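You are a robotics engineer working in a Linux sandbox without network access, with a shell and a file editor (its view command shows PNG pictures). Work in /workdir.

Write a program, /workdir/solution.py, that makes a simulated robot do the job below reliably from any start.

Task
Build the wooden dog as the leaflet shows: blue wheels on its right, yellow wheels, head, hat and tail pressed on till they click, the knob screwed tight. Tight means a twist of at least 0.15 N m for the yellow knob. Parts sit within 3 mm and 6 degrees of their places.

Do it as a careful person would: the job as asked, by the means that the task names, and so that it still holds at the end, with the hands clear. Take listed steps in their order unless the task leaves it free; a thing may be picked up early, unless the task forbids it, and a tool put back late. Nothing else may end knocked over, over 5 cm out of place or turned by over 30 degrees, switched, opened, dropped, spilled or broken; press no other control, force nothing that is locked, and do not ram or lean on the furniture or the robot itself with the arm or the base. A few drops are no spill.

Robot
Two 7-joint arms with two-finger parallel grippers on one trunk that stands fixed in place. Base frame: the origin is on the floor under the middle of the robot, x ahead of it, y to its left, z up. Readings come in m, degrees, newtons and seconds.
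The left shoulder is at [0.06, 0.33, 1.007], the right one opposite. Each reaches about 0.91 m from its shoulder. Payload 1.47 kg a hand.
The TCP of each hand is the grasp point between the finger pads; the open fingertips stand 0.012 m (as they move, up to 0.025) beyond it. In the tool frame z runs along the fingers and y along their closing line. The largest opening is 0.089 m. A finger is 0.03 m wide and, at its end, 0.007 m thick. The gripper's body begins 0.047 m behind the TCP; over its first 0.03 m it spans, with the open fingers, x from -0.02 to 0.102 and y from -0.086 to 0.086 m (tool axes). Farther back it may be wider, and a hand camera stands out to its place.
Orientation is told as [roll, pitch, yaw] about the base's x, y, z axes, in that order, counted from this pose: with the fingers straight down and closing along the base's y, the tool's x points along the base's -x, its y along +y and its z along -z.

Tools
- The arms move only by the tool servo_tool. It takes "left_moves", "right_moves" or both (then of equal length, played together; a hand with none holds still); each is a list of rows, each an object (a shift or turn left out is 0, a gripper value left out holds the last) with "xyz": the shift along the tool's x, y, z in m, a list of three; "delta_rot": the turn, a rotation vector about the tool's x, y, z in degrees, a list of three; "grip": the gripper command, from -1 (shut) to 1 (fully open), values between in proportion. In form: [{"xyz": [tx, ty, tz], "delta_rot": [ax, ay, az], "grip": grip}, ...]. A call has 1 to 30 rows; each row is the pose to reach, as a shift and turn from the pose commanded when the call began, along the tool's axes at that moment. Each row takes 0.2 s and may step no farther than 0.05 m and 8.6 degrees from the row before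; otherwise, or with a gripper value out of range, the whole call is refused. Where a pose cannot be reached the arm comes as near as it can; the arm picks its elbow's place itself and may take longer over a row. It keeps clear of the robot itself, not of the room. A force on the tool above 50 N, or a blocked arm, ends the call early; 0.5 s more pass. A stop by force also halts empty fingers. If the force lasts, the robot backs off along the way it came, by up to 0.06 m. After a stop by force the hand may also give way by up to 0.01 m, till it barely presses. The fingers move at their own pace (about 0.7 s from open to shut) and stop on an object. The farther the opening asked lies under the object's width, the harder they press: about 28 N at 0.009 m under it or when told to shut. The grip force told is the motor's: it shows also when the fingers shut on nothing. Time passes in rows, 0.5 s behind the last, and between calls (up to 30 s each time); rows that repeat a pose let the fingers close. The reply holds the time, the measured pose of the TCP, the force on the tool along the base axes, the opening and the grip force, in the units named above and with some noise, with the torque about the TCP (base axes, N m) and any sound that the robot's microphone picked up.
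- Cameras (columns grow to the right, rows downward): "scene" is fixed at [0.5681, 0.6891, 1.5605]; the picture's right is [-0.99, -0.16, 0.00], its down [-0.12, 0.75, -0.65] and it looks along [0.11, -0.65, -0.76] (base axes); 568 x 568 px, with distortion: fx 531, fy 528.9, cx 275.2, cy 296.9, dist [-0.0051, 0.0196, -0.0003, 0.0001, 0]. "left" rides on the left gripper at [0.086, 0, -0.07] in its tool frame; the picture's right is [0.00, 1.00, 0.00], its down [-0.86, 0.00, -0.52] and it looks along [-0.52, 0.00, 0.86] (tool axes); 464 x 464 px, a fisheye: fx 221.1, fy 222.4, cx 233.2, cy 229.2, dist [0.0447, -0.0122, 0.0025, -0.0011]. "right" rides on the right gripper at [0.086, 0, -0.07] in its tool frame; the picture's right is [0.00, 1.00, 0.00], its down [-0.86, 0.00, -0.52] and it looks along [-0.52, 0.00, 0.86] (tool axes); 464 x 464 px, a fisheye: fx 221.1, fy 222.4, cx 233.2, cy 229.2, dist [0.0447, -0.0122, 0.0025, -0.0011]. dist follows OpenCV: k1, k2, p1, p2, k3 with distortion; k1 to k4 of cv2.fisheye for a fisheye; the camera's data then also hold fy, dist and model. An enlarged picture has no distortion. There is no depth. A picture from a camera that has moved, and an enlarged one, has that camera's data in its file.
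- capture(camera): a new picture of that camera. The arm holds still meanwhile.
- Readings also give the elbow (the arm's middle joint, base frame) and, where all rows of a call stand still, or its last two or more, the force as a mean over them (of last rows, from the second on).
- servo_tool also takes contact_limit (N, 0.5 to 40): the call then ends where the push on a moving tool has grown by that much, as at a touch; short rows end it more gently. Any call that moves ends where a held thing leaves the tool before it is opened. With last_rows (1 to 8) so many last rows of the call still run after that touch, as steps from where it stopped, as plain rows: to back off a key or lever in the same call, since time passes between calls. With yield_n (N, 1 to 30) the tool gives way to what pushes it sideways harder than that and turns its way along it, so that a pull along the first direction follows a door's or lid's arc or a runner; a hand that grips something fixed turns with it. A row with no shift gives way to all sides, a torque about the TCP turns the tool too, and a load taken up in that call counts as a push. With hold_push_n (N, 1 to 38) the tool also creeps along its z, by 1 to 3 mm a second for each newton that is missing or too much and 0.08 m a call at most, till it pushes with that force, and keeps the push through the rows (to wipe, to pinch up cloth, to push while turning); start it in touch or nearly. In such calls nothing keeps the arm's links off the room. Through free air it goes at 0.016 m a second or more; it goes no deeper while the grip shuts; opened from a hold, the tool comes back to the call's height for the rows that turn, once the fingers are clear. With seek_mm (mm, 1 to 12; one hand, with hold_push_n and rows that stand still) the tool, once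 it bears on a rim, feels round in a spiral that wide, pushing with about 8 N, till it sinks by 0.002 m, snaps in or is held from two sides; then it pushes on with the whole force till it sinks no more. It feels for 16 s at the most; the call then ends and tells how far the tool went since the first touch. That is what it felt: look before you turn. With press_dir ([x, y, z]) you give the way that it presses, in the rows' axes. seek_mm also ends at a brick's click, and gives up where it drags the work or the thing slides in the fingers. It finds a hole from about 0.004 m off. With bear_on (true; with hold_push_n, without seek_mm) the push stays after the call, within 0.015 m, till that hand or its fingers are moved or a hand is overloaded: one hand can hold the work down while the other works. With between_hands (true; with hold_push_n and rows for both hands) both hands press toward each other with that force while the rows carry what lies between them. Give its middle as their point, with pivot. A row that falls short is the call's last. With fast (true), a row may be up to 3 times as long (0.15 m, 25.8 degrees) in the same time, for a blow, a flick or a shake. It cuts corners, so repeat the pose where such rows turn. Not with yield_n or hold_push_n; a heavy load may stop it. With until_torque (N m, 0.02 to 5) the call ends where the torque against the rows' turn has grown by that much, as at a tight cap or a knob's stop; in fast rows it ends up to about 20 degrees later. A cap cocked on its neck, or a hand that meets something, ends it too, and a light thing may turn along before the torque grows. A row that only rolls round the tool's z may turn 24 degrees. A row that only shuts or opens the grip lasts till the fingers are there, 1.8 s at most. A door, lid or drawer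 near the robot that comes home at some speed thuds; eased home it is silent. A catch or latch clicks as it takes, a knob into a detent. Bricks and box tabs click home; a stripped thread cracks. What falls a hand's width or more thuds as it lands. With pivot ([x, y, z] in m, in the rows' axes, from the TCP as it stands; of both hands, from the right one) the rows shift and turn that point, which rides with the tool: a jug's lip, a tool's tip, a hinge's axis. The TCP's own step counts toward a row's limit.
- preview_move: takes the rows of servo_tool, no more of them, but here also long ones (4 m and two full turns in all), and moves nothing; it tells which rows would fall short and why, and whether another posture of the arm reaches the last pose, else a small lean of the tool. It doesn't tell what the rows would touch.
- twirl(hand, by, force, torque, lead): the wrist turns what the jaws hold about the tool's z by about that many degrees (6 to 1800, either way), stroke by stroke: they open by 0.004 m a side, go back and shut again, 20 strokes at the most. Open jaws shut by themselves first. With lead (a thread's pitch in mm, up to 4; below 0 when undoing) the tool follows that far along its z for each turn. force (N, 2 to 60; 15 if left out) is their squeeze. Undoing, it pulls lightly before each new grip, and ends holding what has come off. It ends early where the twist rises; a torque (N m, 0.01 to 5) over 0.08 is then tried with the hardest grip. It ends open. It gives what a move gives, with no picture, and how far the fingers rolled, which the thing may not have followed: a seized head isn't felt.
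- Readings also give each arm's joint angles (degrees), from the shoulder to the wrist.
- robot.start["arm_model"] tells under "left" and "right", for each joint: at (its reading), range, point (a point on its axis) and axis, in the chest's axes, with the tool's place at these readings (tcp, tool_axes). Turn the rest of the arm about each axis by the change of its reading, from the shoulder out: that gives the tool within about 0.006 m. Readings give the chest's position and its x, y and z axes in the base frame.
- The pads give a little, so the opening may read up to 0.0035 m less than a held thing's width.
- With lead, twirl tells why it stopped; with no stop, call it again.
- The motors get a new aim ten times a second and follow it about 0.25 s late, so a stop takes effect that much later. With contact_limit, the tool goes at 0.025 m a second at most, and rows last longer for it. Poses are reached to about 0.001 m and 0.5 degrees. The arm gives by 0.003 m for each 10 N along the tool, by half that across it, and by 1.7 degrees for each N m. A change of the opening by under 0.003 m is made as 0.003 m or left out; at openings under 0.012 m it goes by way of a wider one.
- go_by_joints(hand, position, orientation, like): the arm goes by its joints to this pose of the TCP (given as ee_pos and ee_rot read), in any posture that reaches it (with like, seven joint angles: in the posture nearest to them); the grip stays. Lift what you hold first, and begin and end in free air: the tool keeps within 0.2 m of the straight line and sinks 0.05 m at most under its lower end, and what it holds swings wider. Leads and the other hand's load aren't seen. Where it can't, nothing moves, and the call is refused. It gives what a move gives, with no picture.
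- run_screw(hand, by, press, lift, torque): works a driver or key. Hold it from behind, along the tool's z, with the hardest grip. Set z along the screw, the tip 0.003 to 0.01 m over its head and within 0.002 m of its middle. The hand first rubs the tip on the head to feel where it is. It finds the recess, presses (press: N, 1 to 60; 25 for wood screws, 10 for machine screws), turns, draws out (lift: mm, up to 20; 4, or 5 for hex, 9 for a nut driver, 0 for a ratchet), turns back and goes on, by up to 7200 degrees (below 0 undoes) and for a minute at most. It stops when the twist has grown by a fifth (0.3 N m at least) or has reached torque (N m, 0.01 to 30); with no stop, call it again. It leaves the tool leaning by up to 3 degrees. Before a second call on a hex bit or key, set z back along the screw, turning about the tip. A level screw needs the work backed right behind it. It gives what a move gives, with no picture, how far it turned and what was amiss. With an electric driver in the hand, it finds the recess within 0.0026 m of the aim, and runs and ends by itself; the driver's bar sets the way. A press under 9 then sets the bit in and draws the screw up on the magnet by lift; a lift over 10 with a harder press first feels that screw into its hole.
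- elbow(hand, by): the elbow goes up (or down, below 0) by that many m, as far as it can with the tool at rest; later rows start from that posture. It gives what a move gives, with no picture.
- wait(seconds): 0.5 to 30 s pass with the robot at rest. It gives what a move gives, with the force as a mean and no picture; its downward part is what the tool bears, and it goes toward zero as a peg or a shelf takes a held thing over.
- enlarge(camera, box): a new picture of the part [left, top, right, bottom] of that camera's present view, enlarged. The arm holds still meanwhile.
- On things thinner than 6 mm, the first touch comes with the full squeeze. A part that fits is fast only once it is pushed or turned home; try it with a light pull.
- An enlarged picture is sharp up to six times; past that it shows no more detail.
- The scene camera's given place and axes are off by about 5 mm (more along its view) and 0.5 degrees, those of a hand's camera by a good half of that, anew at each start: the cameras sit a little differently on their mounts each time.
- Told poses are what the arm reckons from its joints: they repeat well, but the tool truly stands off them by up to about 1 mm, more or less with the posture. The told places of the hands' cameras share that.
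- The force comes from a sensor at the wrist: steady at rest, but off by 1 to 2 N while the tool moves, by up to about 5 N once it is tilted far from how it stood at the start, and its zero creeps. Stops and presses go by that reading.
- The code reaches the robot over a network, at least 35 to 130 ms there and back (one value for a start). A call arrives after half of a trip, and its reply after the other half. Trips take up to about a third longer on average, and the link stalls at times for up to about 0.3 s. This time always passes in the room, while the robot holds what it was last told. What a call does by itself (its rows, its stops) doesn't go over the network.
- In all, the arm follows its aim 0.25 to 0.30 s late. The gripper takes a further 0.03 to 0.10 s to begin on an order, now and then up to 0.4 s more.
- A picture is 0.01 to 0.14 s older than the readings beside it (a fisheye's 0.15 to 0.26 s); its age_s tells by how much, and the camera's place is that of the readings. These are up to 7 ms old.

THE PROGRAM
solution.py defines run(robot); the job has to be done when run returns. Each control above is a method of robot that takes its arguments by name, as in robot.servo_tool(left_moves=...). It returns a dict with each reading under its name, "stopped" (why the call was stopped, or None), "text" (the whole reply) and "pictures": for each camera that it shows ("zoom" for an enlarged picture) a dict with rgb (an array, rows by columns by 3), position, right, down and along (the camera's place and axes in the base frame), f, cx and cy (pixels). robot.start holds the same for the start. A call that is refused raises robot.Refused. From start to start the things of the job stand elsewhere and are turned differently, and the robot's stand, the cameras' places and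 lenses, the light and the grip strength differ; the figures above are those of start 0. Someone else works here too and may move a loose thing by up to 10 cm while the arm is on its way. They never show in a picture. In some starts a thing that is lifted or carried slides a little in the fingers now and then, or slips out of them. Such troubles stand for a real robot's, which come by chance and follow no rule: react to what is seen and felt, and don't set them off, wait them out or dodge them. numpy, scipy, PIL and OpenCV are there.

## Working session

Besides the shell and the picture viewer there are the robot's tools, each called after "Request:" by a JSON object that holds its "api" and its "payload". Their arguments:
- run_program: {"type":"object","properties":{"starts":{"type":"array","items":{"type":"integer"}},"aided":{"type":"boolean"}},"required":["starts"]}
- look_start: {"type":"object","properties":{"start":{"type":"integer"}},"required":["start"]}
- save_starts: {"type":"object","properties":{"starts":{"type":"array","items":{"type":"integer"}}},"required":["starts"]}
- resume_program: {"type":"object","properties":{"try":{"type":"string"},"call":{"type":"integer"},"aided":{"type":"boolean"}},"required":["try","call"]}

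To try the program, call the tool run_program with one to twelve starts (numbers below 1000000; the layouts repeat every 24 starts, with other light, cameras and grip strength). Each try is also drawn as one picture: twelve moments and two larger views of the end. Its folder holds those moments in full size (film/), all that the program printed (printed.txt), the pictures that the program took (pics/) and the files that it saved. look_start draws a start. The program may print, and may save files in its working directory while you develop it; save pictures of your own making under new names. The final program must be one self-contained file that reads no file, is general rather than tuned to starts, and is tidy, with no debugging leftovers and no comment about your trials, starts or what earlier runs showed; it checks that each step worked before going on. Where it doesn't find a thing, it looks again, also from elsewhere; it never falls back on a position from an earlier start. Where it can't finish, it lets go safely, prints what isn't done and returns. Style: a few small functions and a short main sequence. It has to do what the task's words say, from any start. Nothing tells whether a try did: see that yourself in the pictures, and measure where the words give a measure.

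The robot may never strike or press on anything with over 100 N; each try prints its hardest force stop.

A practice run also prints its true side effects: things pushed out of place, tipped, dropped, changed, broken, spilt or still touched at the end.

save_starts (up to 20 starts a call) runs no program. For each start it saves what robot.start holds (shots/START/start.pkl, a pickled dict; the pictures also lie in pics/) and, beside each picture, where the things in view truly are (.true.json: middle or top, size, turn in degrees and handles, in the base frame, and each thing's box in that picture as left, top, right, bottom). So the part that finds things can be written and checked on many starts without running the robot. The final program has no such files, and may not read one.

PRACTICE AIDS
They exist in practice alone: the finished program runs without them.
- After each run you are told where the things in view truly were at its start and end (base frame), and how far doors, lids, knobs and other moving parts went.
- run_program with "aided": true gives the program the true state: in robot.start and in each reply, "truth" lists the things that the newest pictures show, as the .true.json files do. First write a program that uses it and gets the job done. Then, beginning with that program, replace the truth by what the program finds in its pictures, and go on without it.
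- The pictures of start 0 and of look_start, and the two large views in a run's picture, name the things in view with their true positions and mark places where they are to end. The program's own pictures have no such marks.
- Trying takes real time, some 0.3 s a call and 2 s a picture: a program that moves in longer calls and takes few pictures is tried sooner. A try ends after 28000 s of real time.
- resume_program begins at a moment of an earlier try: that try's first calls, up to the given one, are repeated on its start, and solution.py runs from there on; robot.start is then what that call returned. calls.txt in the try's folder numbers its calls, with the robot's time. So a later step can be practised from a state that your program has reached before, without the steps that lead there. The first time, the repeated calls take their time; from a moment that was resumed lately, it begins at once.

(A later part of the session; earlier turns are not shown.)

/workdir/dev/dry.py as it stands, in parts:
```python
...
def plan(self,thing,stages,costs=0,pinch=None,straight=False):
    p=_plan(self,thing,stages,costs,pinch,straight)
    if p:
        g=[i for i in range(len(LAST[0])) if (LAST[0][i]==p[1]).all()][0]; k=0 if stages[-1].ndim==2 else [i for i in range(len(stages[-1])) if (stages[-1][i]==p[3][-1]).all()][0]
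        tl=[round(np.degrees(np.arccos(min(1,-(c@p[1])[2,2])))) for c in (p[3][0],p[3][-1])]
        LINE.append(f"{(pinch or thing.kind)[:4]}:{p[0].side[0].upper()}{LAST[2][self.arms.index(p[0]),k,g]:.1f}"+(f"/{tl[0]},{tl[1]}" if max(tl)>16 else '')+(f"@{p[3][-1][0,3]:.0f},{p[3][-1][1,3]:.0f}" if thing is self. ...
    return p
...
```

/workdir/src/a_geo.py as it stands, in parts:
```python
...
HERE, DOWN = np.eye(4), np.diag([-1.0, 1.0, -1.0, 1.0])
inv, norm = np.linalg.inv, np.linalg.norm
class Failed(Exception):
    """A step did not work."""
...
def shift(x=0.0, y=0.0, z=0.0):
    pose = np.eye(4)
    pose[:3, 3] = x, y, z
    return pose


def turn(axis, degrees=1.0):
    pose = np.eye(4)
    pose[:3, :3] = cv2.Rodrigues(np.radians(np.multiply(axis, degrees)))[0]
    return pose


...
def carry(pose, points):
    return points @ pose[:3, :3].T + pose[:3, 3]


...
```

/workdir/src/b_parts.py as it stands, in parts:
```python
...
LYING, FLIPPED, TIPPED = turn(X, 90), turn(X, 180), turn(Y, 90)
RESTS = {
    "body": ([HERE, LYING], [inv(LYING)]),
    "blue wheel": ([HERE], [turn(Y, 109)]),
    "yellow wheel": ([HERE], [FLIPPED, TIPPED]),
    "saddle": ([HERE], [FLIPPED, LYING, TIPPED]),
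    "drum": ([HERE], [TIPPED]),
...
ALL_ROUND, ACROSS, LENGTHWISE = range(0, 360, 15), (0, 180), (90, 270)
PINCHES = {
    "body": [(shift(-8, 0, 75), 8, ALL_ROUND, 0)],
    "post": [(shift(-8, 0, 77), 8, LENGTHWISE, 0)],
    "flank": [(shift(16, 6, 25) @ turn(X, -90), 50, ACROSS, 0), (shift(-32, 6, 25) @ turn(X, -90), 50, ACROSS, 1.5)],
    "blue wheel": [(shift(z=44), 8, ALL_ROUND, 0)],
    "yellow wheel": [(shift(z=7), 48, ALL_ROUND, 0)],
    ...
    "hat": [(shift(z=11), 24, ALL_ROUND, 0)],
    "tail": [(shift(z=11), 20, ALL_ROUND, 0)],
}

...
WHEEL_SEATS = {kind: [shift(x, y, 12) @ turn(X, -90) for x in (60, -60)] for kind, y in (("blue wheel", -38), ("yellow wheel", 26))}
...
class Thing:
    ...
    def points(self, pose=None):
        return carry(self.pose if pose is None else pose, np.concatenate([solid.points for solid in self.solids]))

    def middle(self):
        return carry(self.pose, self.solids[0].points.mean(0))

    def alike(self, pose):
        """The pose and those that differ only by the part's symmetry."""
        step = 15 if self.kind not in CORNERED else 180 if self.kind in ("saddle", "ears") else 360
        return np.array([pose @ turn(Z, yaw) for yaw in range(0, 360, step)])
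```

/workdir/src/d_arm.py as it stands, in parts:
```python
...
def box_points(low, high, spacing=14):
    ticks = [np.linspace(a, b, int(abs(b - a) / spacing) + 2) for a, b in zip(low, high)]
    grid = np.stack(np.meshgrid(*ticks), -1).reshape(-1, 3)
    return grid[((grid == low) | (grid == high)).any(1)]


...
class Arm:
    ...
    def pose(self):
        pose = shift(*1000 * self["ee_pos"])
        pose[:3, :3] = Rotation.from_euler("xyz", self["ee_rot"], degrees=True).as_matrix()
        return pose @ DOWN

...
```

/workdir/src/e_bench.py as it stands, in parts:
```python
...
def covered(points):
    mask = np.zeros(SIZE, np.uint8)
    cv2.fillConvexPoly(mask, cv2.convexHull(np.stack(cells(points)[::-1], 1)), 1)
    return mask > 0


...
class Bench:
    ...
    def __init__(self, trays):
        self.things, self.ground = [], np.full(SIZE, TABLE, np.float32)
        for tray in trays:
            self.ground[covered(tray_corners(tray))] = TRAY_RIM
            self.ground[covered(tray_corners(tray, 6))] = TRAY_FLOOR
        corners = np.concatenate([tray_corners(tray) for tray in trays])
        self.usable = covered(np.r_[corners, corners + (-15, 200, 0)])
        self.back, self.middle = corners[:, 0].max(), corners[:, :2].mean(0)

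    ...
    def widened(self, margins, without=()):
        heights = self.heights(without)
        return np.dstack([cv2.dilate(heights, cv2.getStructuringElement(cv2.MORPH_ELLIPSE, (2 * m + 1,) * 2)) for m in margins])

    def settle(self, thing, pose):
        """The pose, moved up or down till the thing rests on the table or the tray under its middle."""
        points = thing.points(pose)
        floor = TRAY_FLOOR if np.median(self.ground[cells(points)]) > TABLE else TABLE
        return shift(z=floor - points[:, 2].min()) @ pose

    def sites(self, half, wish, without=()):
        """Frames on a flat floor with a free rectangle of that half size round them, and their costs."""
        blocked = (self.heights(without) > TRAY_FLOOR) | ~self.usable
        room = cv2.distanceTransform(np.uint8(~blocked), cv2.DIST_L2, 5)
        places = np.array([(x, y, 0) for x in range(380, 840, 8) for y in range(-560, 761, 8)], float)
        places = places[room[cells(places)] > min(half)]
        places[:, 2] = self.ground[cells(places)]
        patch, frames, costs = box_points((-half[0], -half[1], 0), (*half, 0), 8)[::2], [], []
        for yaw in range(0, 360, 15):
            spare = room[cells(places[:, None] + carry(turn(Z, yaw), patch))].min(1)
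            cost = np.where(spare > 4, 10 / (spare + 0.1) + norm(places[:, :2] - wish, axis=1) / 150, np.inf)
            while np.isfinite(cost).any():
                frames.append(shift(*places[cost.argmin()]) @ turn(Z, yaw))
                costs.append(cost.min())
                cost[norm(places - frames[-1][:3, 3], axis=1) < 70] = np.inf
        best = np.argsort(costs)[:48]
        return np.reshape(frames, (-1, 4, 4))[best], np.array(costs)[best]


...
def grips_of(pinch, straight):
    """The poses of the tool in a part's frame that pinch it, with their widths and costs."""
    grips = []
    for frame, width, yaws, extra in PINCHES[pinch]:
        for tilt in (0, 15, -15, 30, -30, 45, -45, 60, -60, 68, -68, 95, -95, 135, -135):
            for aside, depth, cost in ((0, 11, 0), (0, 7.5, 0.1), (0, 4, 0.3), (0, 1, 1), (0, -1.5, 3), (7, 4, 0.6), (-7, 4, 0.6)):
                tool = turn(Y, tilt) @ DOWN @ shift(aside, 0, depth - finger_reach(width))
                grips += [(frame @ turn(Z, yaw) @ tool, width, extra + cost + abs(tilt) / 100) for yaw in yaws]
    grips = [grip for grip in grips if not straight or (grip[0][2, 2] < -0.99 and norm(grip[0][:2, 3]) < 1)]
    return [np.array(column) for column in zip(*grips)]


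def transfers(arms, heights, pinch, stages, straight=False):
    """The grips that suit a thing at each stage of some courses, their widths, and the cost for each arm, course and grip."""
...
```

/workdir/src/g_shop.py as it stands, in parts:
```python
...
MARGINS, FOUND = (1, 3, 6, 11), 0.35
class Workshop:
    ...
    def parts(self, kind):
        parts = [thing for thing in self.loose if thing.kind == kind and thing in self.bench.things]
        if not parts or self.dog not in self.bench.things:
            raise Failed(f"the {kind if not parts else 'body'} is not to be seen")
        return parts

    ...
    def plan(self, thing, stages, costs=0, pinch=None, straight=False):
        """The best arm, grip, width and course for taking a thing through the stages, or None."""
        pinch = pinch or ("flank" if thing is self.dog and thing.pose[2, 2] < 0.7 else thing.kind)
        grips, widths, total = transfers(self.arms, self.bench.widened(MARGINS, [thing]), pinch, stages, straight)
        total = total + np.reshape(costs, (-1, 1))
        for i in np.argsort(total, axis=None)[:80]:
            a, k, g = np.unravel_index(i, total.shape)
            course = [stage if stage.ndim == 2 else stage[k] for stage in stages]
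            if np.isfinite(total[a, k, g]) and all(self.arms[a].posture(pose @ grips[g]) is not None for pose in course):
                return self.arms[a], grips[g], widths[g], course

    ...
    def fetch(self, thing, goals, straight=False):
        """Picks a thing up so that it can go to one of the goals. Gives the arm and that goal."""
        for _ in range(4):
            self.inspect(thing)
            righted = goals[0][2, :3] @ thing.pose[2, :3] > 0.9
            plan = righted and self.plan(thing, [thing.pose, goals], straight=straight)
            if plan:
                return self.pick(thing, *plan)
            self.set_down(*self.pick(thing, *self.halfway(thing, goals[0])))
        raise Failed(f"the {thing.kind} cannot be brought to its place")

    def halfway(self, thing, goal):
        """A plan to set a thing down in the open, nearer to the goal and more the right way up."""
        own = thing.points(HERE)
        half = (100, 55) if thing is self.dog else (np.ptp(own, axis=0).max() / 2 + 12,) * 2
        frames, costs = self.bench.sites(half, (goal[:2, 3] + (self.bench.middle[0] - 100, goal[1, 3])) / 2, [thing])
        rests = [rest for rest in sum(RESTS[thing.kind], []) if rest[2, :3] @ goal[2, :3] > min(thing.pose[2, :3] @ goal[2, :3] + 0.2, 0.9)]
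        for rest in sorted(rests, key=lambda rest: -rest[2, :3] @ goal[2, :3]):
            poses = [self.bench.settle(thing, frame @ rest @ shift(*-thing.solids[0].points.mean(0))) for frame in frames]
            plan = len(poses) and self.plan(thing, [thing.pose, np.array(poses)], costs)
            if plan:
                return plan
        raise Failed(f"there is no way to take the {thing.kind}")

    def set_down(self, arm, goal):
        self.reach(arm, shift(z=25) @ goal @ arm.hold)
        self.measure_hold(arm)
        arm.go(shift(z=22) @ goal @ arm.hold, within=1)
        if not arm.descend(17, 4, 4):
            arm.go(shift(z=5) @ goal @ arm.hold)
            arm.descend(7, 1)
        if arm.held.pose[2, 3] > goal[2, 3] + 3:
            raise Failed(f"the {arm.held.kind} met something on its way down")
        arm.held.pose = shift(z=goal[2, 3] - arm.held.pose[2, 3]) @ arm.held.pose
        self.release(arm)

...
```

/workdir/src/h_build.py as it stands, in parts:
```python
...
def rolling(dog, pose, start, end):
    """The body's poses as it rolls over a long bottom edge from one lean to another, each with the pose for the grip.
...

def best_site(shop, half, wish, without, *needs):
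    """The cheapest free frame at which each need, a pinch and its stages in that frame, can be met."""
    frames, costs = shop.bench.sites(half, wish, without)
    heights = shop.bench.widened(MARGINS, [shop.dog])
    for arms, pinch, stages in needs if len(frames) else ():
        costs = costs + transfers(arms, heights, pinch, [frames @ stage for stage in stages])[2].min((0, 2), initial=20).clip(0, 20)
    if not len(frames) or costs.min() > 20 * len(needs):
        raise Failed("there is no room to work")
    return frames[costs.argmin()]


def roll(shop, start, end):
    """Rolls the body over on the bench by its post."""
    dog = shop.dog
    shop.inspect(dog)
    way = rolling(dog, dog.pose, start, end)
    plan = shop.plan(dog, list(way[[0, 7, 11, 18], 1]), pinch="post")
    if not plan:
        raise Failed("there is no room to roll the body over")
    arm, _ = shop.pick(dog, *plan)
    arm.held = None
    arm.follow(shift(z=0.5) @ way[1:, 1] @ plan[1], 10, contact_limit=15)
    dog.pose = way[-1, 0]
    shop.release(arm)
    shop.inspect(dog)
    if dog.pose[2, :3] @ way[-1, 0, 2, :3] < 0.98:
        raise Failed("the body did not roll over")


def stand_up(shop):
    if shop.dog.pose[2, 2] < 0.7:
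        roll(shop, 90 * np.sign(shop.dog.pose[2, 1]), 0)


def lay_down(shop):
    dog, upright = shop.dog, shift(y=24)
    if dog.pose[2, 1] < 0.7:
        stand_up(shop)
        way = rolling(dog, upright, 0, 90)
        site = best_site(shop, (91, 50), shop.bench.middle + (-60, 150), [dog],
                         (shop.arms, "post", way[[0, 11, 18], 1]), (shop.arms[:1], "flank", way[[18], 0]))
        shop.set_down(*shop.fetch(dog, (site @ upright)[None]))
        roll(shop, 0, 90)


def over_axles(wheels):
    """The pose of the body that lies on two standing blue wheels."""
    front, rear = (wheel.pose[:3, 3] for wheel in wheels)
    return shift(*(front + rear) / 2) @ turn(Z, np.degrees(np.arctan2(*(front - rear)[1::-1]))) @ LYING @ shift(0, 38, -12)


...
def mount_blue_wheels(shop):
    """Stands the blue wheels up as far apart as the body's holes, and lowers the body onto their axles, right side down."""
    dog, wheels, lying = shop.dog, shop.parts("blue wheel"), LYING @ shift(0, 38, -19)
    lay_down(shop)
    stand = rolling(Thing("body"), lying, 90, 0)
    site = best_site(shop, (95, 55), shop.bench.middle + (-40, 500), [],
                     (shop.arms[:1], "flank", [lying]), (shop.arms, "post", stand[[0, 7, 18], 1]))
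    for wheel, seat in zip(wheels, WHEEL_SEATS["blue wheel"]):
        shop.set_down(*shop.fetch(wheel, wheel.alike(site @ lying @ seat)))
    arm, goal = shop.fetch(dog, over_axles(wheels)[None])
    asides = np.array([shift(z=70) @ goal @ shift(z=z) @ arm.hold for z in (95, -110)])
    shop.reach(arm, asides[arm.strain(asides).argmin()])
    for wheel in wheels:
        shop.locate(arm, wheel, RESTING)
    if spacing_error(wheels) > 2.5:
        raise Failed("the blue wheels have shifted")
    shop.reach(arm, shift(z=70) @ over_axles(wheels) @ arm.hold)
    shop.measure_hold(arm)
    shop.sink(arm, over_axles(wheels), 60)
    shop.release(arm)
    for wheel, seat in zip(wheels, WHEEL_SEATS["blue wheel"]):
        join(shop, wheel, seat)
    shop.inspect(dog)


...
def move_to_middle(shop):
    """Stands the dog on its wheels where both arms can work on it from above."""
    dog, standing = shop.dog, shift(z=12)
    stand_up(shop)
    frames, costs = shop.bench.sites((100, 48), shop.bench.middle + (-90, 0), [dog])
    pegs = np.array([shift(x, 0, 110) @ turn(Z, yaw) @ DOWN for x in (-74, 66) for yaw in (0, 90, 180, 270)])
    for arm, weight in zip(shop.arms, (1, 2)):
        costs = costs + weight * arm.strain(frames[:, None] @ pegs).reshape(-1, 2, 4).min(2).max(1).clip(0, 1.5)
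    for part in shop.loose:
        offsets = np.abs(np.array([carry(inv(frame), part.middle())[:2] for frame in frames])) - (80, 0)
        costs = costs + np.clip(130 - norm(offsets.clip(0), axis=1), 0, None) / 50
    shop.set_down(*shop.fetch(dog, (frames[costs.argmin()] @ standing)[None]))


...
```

```bash
cd /workdir && python - <<'E'
s=open('src/b_parts.py').read()
s=s.replace('''    "flank": [(shift(16, 6, 25) @ turn(X, -90), 50, ACROSS, 0), (shift(-32, 6, 25) @ turn(X, -90), 50, ACROSS, 1.5)],''',
'''    "lying body": [(shift(x, 6, 25) @ inv(LYING), 50, ACROSS, cost) for x, cost in ((16, 0), (-32, 1.5))],''')
s=s.replace('''    "tail": [(shift(z=11), 20, ALL_ROUND, 0)],''','''    "tail": [(shift(z=11), 20, ALL_ROUND, 0)],
    "lying tail": [(shift(z=33), 16, ACROSS, 0), (shift(z=24) @ inv(TIPPED), 48, LENGTHWISE, 0)],''')
s=s.replace('''    def alike(self''','''    def pinch(self, pose=None):
        lying = (self.pose if pose is None else pose)[2, 2] < 0.7 and "lying " + self.kind in PINCHES
        return "lying " * int(lying) + self.kind

    def alike(self''')
open('src/b_parts.py','w').write(s)

s=open('src/e_bench.py').read()
s=s.replace("(-15, 200, 0)","(-15, 215, 0)")
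s=s.replace("(7, 4, 0.6), (-7, 4, 0.6)):","(7, 4, 0.6), (-7, 4, 0.6),\n                                       (10, 4, 1.2), (-10, 4, 1.2)):")
s=s.replace('''def sites(self, half, wish, without=()):''','''def sites(self, half, wish, without=(), reserved=False):''').replace("| ~self.usable","| ~self.usable | reserved")
s=s.replace("for yaw in range(0, 360, 15):\n            spare","for yaw in range(0, 360, 15 if half[0] != half[1] else 30):\n            spare").replace("[:48]","[:120]")
open('src/e_bench.py','w').write(s)

s=open('src/g_shop.py').read()
s=s.replace('''        pinch = pinch or ("flank" if thing is self.dog and thing.pose[2, 2] < 0.7 else thing.kind)
        grips, widths, total = transfers(self.arms, self.bench.widened(MARGINS, [thing]), pinch, stages, straight)''','''        grips, widths, total = transfers(self.arms, self.bench.widened(MARGINS, [thing]), pinch or thing.pinch(), stages, straight)''')
a=s.index("    def halfway"); b=s.index("    def set_down")
s=s[:a]+'''    def ease(self, thing, pinch, stages, arms=None, straight=False):
        """For each course through the stages, the least cost of taking a thing along it."""
        return transfers(arms or self.arms, self.bench.widened(MARGINS, [thing]), pinch, stages, straight)[2].min((0, 2), initial=12)

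    def halfway(self, thing, goal, straight):
        """A plan to set a thing down in the open, as near the right way up as may be, where it is easier to take on."""
        half = (100, 55) if thing is self.dog else (np.ptp(thing.points(HERE), axis=0).max() / 2 + 12,) * 2
        frames, costs = self.bench.sites(half, (self.bench.middle[0] - 70, (goal[1, 3] + thing.pose[1, 3]) / 2), [thing])
        centre = shift(*-thing.solids[0].points.mean(0))
        for rest in sorted(sum(RESTS[thing.kind], []), key=lambda rest: -rest[2, :3] @ goal[2, :3]) if len(frames) else ():
            if (rest - thing.pose)[2, :3] @ goal[2, :3] < -0.05:
                break
            poses, righted = (np.array([self.bench.settle(thing, frame @ way @ centre) for frame in frames]) for way in (rest, HERE))
            onward = goal if rest[2, :3] @ goal[2, :3] > 0.9 else righted
            plan = self.plan(thing, [thing.pose, poses], costs + self.ease(thing, thing.pinch(rest), [poses, onward], straight=straight))
            if plan:
                return plan
        raise Failed(f"there is no way to take the {thing.kind}")

'''+s[b:]
s=s.replace("self.halfway(thing, goals[0])","self.halfway(thing, goals[0], straight)")
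open('src/g_shop.py','w').write(s)

s=open('src/h_build.py').read()
a=s.index("def best_site"); b=s.index("def roll(")
s=s[:a]+'''def cheapest(frames, costs):
    if not len(frames):
        raise Failed("there is no room to work")
    return frames[costs.argmin()]


'''+s[b:]
a=s.index("def lay_down"); b=s.index("def over_axles")
s=s[:a]+'''def lay_down(shop, reserved):
    """Lays the body on its right side, outside the reserved place."""
    dog, way = shop.dog, rolling(shop.dog, shift(y=24), 0, 90)
    stand_up(shop)
    frames, costs = shop.bench.sites((91, 50), shop.bench.middle + (-60, 150), [dog], reserved)
    costs += shop.ease(dog, "post", [frames @ pose for pose in way[[0, 11, 18], 1]])
    costs += shop.ease(dog, "lying body", [frames @ way[-1, 0]], shop.arms[:1])
    costs += shop.ease(dog, "body", [dog.pose, frames @ way[0, 0]]).clip(0, 4) / 2
    shop.set_down(*shop.fetch(dog, (cheapest(frames, costs) @ way[0, 0])[None]))
    roll(shop, 0, 90)


def wheel_site(shop):
    """A pose for the body to lie in on its blue wheels, with room to stand it up afterwards."""
    dog, lying = shop.dog, LYING @ shift(0, 38, -19)
    frames, costs = shop.bench.sites((92, 48), shop.bench.middle + (-40, 500), [dog] if dog.pose[2, 1] < 0.7 else [])
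    costs += shop.ease(dog, "lying body", [frames @ lying], shop.arms[:1])
    costs += shop.ease(dog, "post", [frames @ pose for pose in rolling(dog, lying, 90, 0)[[0, 7, 18], 1]])
    return cheapest(frames, costs) @ lying


'''+s[b:]
a=s.index("    dog, wheels, lying ="); b=s.index("    arm, goal = shop.fetch(dog, over_axles")
s=s[:a]+'''    dog, wheels, site = shop.dog, shop.parts("blue wheel"), wheel_site(shop)
    if dog.pose[2, 1] < 0.7:
        lay_down(shop, covered(carry(site, box_points((-110, 0, -50), (110, 0, 90)))))
    for wheel, seat in zip(wheels, WHEEL_SEATS["blue wheel"]):
        shop.set_down(*shop.fetch(wheel, wheel.alike(site @ seat)))
'''+s[b:]
s=s.replace("(frames[costs.argmin()] @ standing)","(cheapest(frames, costs) @ standing)")
open('src/h_build.py','w').write(s)
E
sed -i 's/(pinch or thing.kind)\[:4\]/(pinch or thing.pinch()).replace("lying ","_")[:4]/' dev/dry.py
(python dev/dry.py 0 2 3 4 5 7 > /tmp/a 2>&1 & python dev/dry.py 8 9 10 11 12 14 > /tmp/b 2>&1; wait); cat /tmp/a /tmp/b | sed 's/blue:[LR]0[^ ]* //g; s/yell:[LR]0[^ ]* //g;s/drum:[LR]0[^ ]* //g' | tail -30
```

```text
0 body:R0.7@580,24 post:L1.3/15,40 _bod:L0.4@641,546 post:L1.5/40,15 body:L0.4@620,0 sadd:R2.4 knob:R0.9 coll:L3.0 head:R2.4/30,60 head:R0.6 ears:R1.6 hat:R1.0 !!!tail: there is no way to take the tail 38s
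2 body:L0.5@620,128 post:L1.3/15,40 _bod:L0.5@622,664 post:L1.6/55,0 body:L0.7@612,104 sadd:R1.6 drum:R1.1 knob:R1.8 coll:L0.8 head:R3.9/22,68 head:R0.9/30,30 ears:L1.8 hat:R1.6/30,30 _tai:L3.0/36,60 tail:L0.6 37s
3 body:L0.5@604,32 post:R1.9/15,40 _bod:L0.4@593,538 post:L1.3/40,15 body:L1.0@620,-48 sadd:R1.7 knob:R0.7 coll:L0.8 head:R0.7 ears:R1.4 hat:R0.8 tail:L1.8 21s
4 body:L0.8@660,104 post:L1.5/0,55 _bod:L0.7@689,674 yell:L1.8 yell:L1.0 !!!standing the dog up: there is no room to roll the body over 16s
5 body:L1.6/30,30@718,135 post:L4.8/68,13 _bod:L0.7@668,587 yell:L4.7 post:L2.1/40,15 body:L0.4@660,120 sadd:R2.2 knob:R1.2 knob:L0.8 coll:L1.6 head:R2.1 head:R2.7/60,30 head:L1.8 ears:L1.8 hat:R1.9/30,30 _tai:L6.1 _tai:L2.8/36,60 tail:L0.6 47s
7 body:L1.1/30,30@771,322 post:L3.4/0,55 _bod:L1.2@689,626 yell:L1.6 post:L2.3/55,0 body:L0.6@684,104 sadd:L1.8 drum:R1.0/30,30 knob:R0.6 knob:L1.1 coll:L3.8 head:R4.2/22,68 head:L1.8 ears:R3.3/45,45 hat:R1.9/30,30 _tai:L3.6 _tai:L2.8/36,60 tail:L0.6 34s
8 body:R0.8@604,16 post:L1.5/0,55 _bod:L0.4@612,595 post:L1.6/40,15 body:L0.6@564,8 sadd:R1.2 knob:R3.6 coll:L0.8 head:R2.5/30,60 head:R0.6 ears:R1.4 hat:R0.9 _tai:L1.8 _tai:L2.9/36,60 tail:L1.2 51s
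9 body:R0.5@663,-76 post:R3.3/68,13 _bod:L0.7/30,30@686,448 yell:L1.1 post:L2.0/40,15 body:L1.4/30,30@700,-88 sadd:R1.8 knob:R1.1 coll:L1.8 coll:R1.8 head:R2.0/60,30 head:R0.9 ears:R2.4/30,30 hat:R1.2 _tai:L3.1/36,60 tail:L1.5 34s
10 body:L0.6@604,64 post:L1.4/15,40 _bod:L0.4@636,595 yell:L1.0 post:L1.7/40,15 body:L0.6@572,48 sadd:R1.4 knob:R0.9 coll:L0.7 head:R5.5/22,68 head:R0.6 ears:R1.5 hat:R1.0 _tai:L1.7 _tai:L3.4/36,60 tail:L1.1 56s
11 body:L0.8@691,42 post:L1.9/0,55 _bod:L0.6@612,587 post:L1.6/40,15 body:L0.4@652,48 sadd:L1.5 knob:R0.5 knob:L0.8 coll:L1.3 head:R2.6/30,60 head:R0.6 ears:R1.5 hat:R1.0 _tai:L2.9/36,60 tail:L1.1 40s
12 body:R0.7/30,30@722,-87 !!!blue wheels: there is no room to roll the body over 6s
14 body:L1.7/45,45@668,176 post:L2.4/45,10 _bod:L0.5@668,491 yell:L1.0 post:L1.9/40,15 body:L0.4@692,168 sadd:R3.0/45,45 drum:R1.2/30,30 knob:R0.8 knob:L0.8 coll:L3.2 head:L2.9/30,60 head:L1.1 ears:R4.7/60,60 hat:R2.5/45,45 !!!tail: there is no way to take the tail 29s
```

```bash
cd /workdir && wc -l src/*.py dev/*.py && cat dev/mk.py dev/trace.py && cat src/a_geo.py src/b_parts.py
```

```text
    83 src/a_geo.py
    94 src/b_parts.py
   160 src/c_vision.py
   202 src/d_arm.py
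   118 src/e_bench.py
    63 src/f_search.py
   218 src/g_shop.py
   189 src/h_build.py
    11 dev/aided.py
    74 dev/arm.py
    18 dev/col.py
    12 dev/col2.py
    15 dev/d1.py
    21 dev/d10.py
     7 dev/d11.py
    12 dev/d12.py
     6 dev/d13.py
    24 dev/d14.py
    14 dev/d15.py
    15 dev/d16.py
     8 dev/d17.py
    21 dev/d2.py
    18 dev/d3.py
    18 dev/d4.py
    15 dev/d5.py
    14 dev/d6.py
    16 dev/d7.py
     8 dev/d8.py
    26 dev/d9.py
    86 dev/dims.py
    33 dev/dry.py
    19 dev/e1.py
    10 dev/e2.py
    13 dev/e3.py
     6 dev/e4.py
    54 dev/geo.py
    67 dev/kin.py
    15 dev/lib.py
    17 dev/mk.py
    18 dev/show.py
    34 dev/t1.py
    41 dev/t2.py
    19 dev/t3.py
   150 dev/t4.py
    15 dev/t5.py
    11 dev/t6.py
    41 dev/trace.py
     1 dev/trays.py
    95 dev/vision.py
  2245 total
"""mk.py extra files... : builds solution.py from src + extras (+ tracing)"""
import sys,glob,json
args=sys.argv[1:]
s=''.join(open(f).read() for f in sorted(glob.glob('/workdir/src/[a-z]_*.py')))
for a in args:
    if a.startswith('truth='):
        n=a[6:]; seen={}
        for c in ('scene','left','right'):
            for t in json.load(open(f'/workdir/shots/{n}/pics/000_{c}.true.json'))['things']: seen[t['name'],tuple(t.get('centre',[]))]=t
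        s+='\nTRUTH='+repr([{k:t[k] for k in ('name','centre','yaw','tilt')} for t in seen.values() if 'tilt' in t])+'\n'
    elif a.startswith('start='):
        import pickle,numpy as np
        st=pickle.load(open(f'/workdir/shots/{a[6:]}/start.pkl','rb'))
        plain=lambda v:{k:plain(x) for k,x in v.items() if k not in('rgb','text')} if isinstance(v,dict) else np.asarray(v).tolist()
        s+='\nSTART='+repr(plain(st))+'\n'
    else: s+=open(f'/workdir/dev/{a}.py').read()
open('/workdir/solution.py','w').write(s)


# ---- dev tracing
import pickle, time, traceback
LOG = open('log.txt', 'w'); VIEWS = []
np.set_printoptions(precision=2, suppress=True, linewidth=200)
def log(*a): print(*a, file=LOG, flush=True)
class Traced:
    def __init__(self, robot): self.r, self.start, self.Refused, self.n, self.truth = robot, robot.start, robot.Refused, 0, {}
    def __getattr__(self, name):
        def call(**k):
            try: out = getattr(self.r, name)(**k)
            except self.Refused as e:
                log('      REFUSED', name, e); raise
            self.n += 1
            if 'truth' in out: self.truth = out['truth']
            side = k.get('hand') or ('left' if 'left_moves' in k else 'right' if 'right_moves' in k else None)
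            odd = [l for l in out['text'].split('\n') if not l.startswith(('clock', 'left_', 'right_', 'chest', 'left joints', 'right joints'))]
            opts = {a: b for a, b in k.items() if a not in ('left_moves', 'right_moves', 'hand', 'position', 'orientation', 'like', 'press_dir')}
            if side and (opts or odd or out['stopped'] or VERBOSE):
                log('     #%d t%.0f' % (self.n, out['clock']), name[:5], side[0], opts or '', 1000 * np.array(out[side + '_ee_pos']), 'F', out[side + '_wrist_force'], 'T', out[side + '_wrist_torque'],
                    'w%.1f g%.0f' % (1000 * out[side + '_opening'], out[side + '_grasp_force']), (out['stopped'] or '').replace('the force on the tool changed by as much as was asked','TOUCH')[:90], ' | '.join(l for l in odd if not l.startswith('stopped'))[:300])
            return out
        return call
VERBOSE = False
_init, _fit = Picture.__init__, Picture.fit
def init(self, data, pose):
    _init(self, data, pose); self.view = dict(data={k: data[k] for k in ('rgb', 'f', 'cx', 'cy')}, pose=pose, fits=[]); self.id = len(VIEWS); VIEWS.append(self.id); self.save()
def save(self): pickle.dump(self.view, open('v%03d.pkl' % self.id, 'wb'))
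def fit(self, solids, pose, spread, others=(), axes=HERE, **k):
    out = _fit(self, solids, pose, spread, others, axes, **k)
    pack = lambda S: [(s.paint, s.points.astype(np.float32), p) for s, p in S]
    if len(self.view['fits']) < 12:
        self.view['fits'].append(dict(solids=pack([(s, HERE) for s in solids]), start=pose, spread=spread, others=pack(others), axes=axes, pose=out[0], share=out[1])); self.save()
    log('    v%d fit' % self.id, solids[0].paint, len(solids), 'share %.2f' % out[1], 'at', out[0][:3, 3], 'moved', np.r_[axes[:3, :3].T @ (out[0][:3, 3] - pose[:3, 3]), axes[:3, :3].T @ pose[:3, :3] @ apart(pose, out[0])[3:]])
    return out
Picture.__init__, Picture.fit, Picture.save = init, fit, save
_run = run
def run(robot):
    try: _run(Traced(robot))
    except Exception: log(traceback.format_exc()); print(traceback.format_exc()[-600:])
"""Builds the wooden dog of the leaflet. Lengths are in mm, angles in degrees, poses are 4 x 4 matrices."""
from functools import cache, partial

import cv2
import numpy as np
from scipy.optimize import least_squares
from scipy.spatial import ConvexHull
from scipy.spatial.transform import Rotation

X, Y, Z = np.eye(3)
HERE, DOWN = np.eye(4), np.diag([-1.0, 1.0, -1.0, 1.0])
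inv, norm = np.linalg.inv, np.linalg.norm


class Failed(Exception):
    """A step did not work."""


# ---------------------------------------------------------------- geometry

def shift(x=0.0, y=0.0, z=0.0):
    pose = np.eye(4)
    pose[:3, 3] = x, y, z
    return pose


def turn(axis, degrees=1.0):
    pose = np.eye(4)
    pose[:3, :3] = cv2.Rodrigues(np.radians(np.multiply(axis, degrees)))[0]
    return pose


def nudge(six):
    return shift(*six[:3]) @ turn(six[3:])


def apart(a, b):
    """The shift and the turn that lead from pose a to pose b, in a's axes."""
    step = inv(a) @ b
    return np.r_[step[:3, 3], Rotation.from_matrix(step[:3, :3]).as_rotvec(degrees=True)]


def carry(pose, points):
    return points @ pose[:3, :3].T + pose[:3, 3]


class Solid:
    """A convex piece of one paint."""

    def __init__(self, paint, points, at=HERE):
        self.paint, self.points = paint, carry(at, np.array(points, float))
        self.planes = np.unique(ConvexHull(self.points).equations.round(5), axis=0)

    def depth(self, eye, rays):
        slope = rays @ self.planes[:, :3].T + 1e-12
        reach = -(self.planes[:, :3] @ eye + self.planes[:, 3]) / slope
        near, far = np.where(slope < 0, reach, 0).max(1), np.where(slope > 0, reach, np.inf).min(1)
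        return np.where(near < far, near, np.inf)


def lathe(paint, profile, at=HERE):
    around = np.radians(np.arange(0, 360, 10))
    return Solid(paint, [(r * np.cos(a), r * np.sin(a), z) for r, z in profile for a in around], at)


def puck(paint, radius, low, high, chamfer=0.0, at=HERE):
    return lathe(paint, [(radius - chamfer, low), (radius, low + chamfer), (radius, high - chamfer), (radius - chamfer, high)], at)


def spot(paint, radius, at):
    return puck(paint, radius, -0.1, 0.1, at=at)


def ball(paint, radius, at):
    return lathe(paint, [(radius * np.sin(a), radius * np.cos(a)) for a in np.radians(np.arange(10, 180, 20))], at)


def block(paint, low, high, rounding=0.0):
    corners = np.array([(x, y, z) for x in (-1, 1) for y in (-1, 1) for z in (-1, 1)])
    bulge = np.array([(x, y, z) for x in (0, 1, 2) for y in (0, 1, 2) for z in (0, 1, 2) if 2 in (x, y, z)])
    bulge = rounding * (bulge / norm(bulge, axis=1)[:, None] - 1)
    middle, half = np.add(high, low) / 2, np.abs(np.subtract(high, low)) / 2
    return Solid(paint, (middle + corners[:, None] * (half + bulge)).reshape(-1, 3))


# ---------------------------------------------------------------- the parts
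# Each part's frame has its origin under its middle, x towards the dog's nose and z up.

def ear(side):
    outline = (10.3, 0), (15, 5), (15, 11), (11.7, 34)
    return Solid("brown", [(end * x, side * y, z) for end in (-1, 1) for y in (24.4, 29.2) for x, z in outline])


SHAPES = {
    "body": [block("red", (-90, -24, 0), (90, 24, 50), 5), puck("wood", 10, 50, 60, at=shift(66)),
             block("wood", (61, -5, 60), (71, 5, 71.5)), puck("wood", 4, 50, 92, at=shift(-8)),
             puck("wood", 4, 50, 61, at=shift(-74))],
    "blue wheel": [puck("blue", 24, 0, 14, 2.5), puck("wood", 4, 14, 64), puck("wood", 3, 63, 74, 1)],
    "yellow wheel": [puck("yellow", 24, 0, 14, 2.5), spot("white", 8, shift(z=14))],
    "saddle": [block("green", (-25, -29, 16), (25, 29, 21), 1.5), block("green", (-25, -29, 0), (25, -24.6, 20), 1.5),
               block("green", (-25, 24.6, 0), (25, 29, 20), 1.5), spot("hole", 4.4, shift(z=21))],
    "drum": [puck("white", 19.6, 0, 26, 0.5), puck("blue", 20, 1.2, 3.9), puck("blue", 20, 22.1, 24.8),
             spot("white", 19, shift(z=25.9)), spot("hole", 4.4, shift(z=26.1))],
    "knob": [lathe("yellow", [(13.7, 0), (13.7, 16), (11.5, 19.5), (7, 22), (1, 23)])],
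    "collar": [puck("gold", 19, 0, 10, 1.8), spot("hole", 10.1, shift(z=10))],
    "head": [block("red", (-24, -23, 0), (24, 23, 42), 7), block("white", (16, -15, 2.5), (44, 15, 23), 7),
             puck("wood", 3.2, 42, 57), ball("hole", 5, shift(42.5, 0, 17)),
             ball("hole", 4.7, shift(22, -10.7, 29.5)), ball("hole", 4.7, shift(22, 10.7, 29.5))],
    "ears": [block("brown", (-11.7, -29.2, 30), (11.7, 29.2, 35), 1), ear(1), ear(-1), spot("hole", 4, shift(z=35))],
    "hat": [puck("blue", 12, 0, 18.3, 1.2), ball("yellow", 4, shift(z=21.4))],
    "tail": [lathe("red", [(10, 0), (10, 15.4), (5.1, 35)]), ball("white", 7.6, shift(z=40.6))],
}

# The ways in which a part can lie: the usual ones, and those after a fall.
LYING, FLIPPED, TIPPED = turn(X, 90), turn(X, 180), turn(Y, 90)
RESTS = {
    "body": ([HERE, LYING], [inv(LYING)]),
    "blue wheel": ([HERE], [turn(Y, 109)]),
    "yellow wheel": ([HERE], [FLIPPED, TIPPED]),
    "saddle": ([HERE], [FLIPPED, LYING, TIPPED]),
    "drum": ([HERE], [TIPPED]),
    "knob": ([HERE], [TIPPED]),
    "collar": ([HERE], [TIPPED]),
    "head": ([HERE, LYING, inv(LYING)], [inv(TIPPED)]),
    "ears": ([HERE], [FLIPPED, LYING, turn(Y, 98)]),
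    "hat": ([HERE], [TIPPED]),
    "tail": ([HERE, turn(Y, 96)], []),
}
CORNERED = "body", "saddle", "head", "ears"

# Where a part may be pinched: a frame whose z points to the hand, the width there, turns about that z, and a cost.
ALL_ROUND, ACROSS, LENGTHWISE = range(0, 360, 15), (0, 180), (90, 270)
PINCHES = {
    "body": [(shift(-8, 0, 75), 8, ALL_ROUND, 0)],
    "post": [(shift(-8, 0, 77), 8, LENGTHWISE, 0)],
    "lying body": [(shift(x, 6, 25) @ inv(LYING), 50, ACROSS, cost) for x, cost in ((16, 0), (-32, 1.5))],
    "blue wheel": [(shift(z=44), 8, ALL_ROUND, 0)],
    "yellow wheel": [(shift(z=7), 48, ALL_ROUND, 0)],
    "saddle": [(shift(z=14), 58, ACROSS, 0), (shift(z=18), 50, LENGTHWISE, 1)],
    "drum": [(shift(z=15), 40, ALL_ROUND, 0)],
    "knob": [(shift(z=11), 27.5, ALL_ROUND, 0)],
    "collar": [(shift(z=6), 38, ALL_ROUND, 0)],
    "head": [(shift(z=24), 46, ACROSS, 0), (shift(11.5, 0, 17), 71, LENGTHWISE, 0.5)],
    "ears": [(shift(z=24), 58.4, ACROSS, 0), (shift(z=32), 23.4, LENGTHWISE, 1)],
    "hat": [(shift(z=11), 24, ALL_ROUND, 0)],
    "tail": [(shift(z=11), 20, ALL_ROUND, 0)],
    "lying tail": [(shift(z=33), 16, ACROSS, 0), (shift(z=24) @ inv(TIPPED), 48, LENGTHWISE, 0)],
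}

# Where a part belongs in the body's frame, and how far above that its hole meets the peg.
WHEEL_SEATS = {kind: [shift(x, y, 12) @ turn(X, -90) for x in (60, -60)] for kind, y in (("blue wheel", -38), ("yellow wheel", 26))}
SEATS = {"saddle": (shift(-8, 0, 34), 42), "drum": (shift(-8, 0, 55), 37), "knob": (shift(-8, 0, 81), 11),
         "collar": (shift(66, 0, 50), 21.5), "head": (shift(66, 0, 60), 11.5), "ears": (shift(66, 0, 72), 30),
         "hat": (shift(66, 0, 107), 10), "tail": (shift(-74, 0, 50), 11)}


class Thing:
    def __init__(self, kind, pose=HERE):
        self.kind, self.pose, self.solids = kind, pose, list(SHAPES[kind])

    def placed(self):
        return [(solid, self.pose) for solid in self.solids]

    def points(self, pose=None):
        return carry(self.pose if pose is None else pose, np.concatenate([solid.points for solid in self.solids]))

    def middle(self):
        return carry(self.pose, self.solids[0].points.mean(0))

    def pinch(self, pose=None):
        lying = (self.pose if pose is None else pose)[2, 2] < 0.7 and "lying " + self.kind in PINCHES
        return "lying " * int(lying) + self.kind

    def alike(self, pose):
        """The pose and those that differ only by the part's symmetry."""
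        step = 15 if self.kind not in CORNERED else 180 if self.kind in ("saddle", "ears") else 360
        return np.array([pose @ turn(Z, yaw) for yaw in range(0, 360, step)])
```

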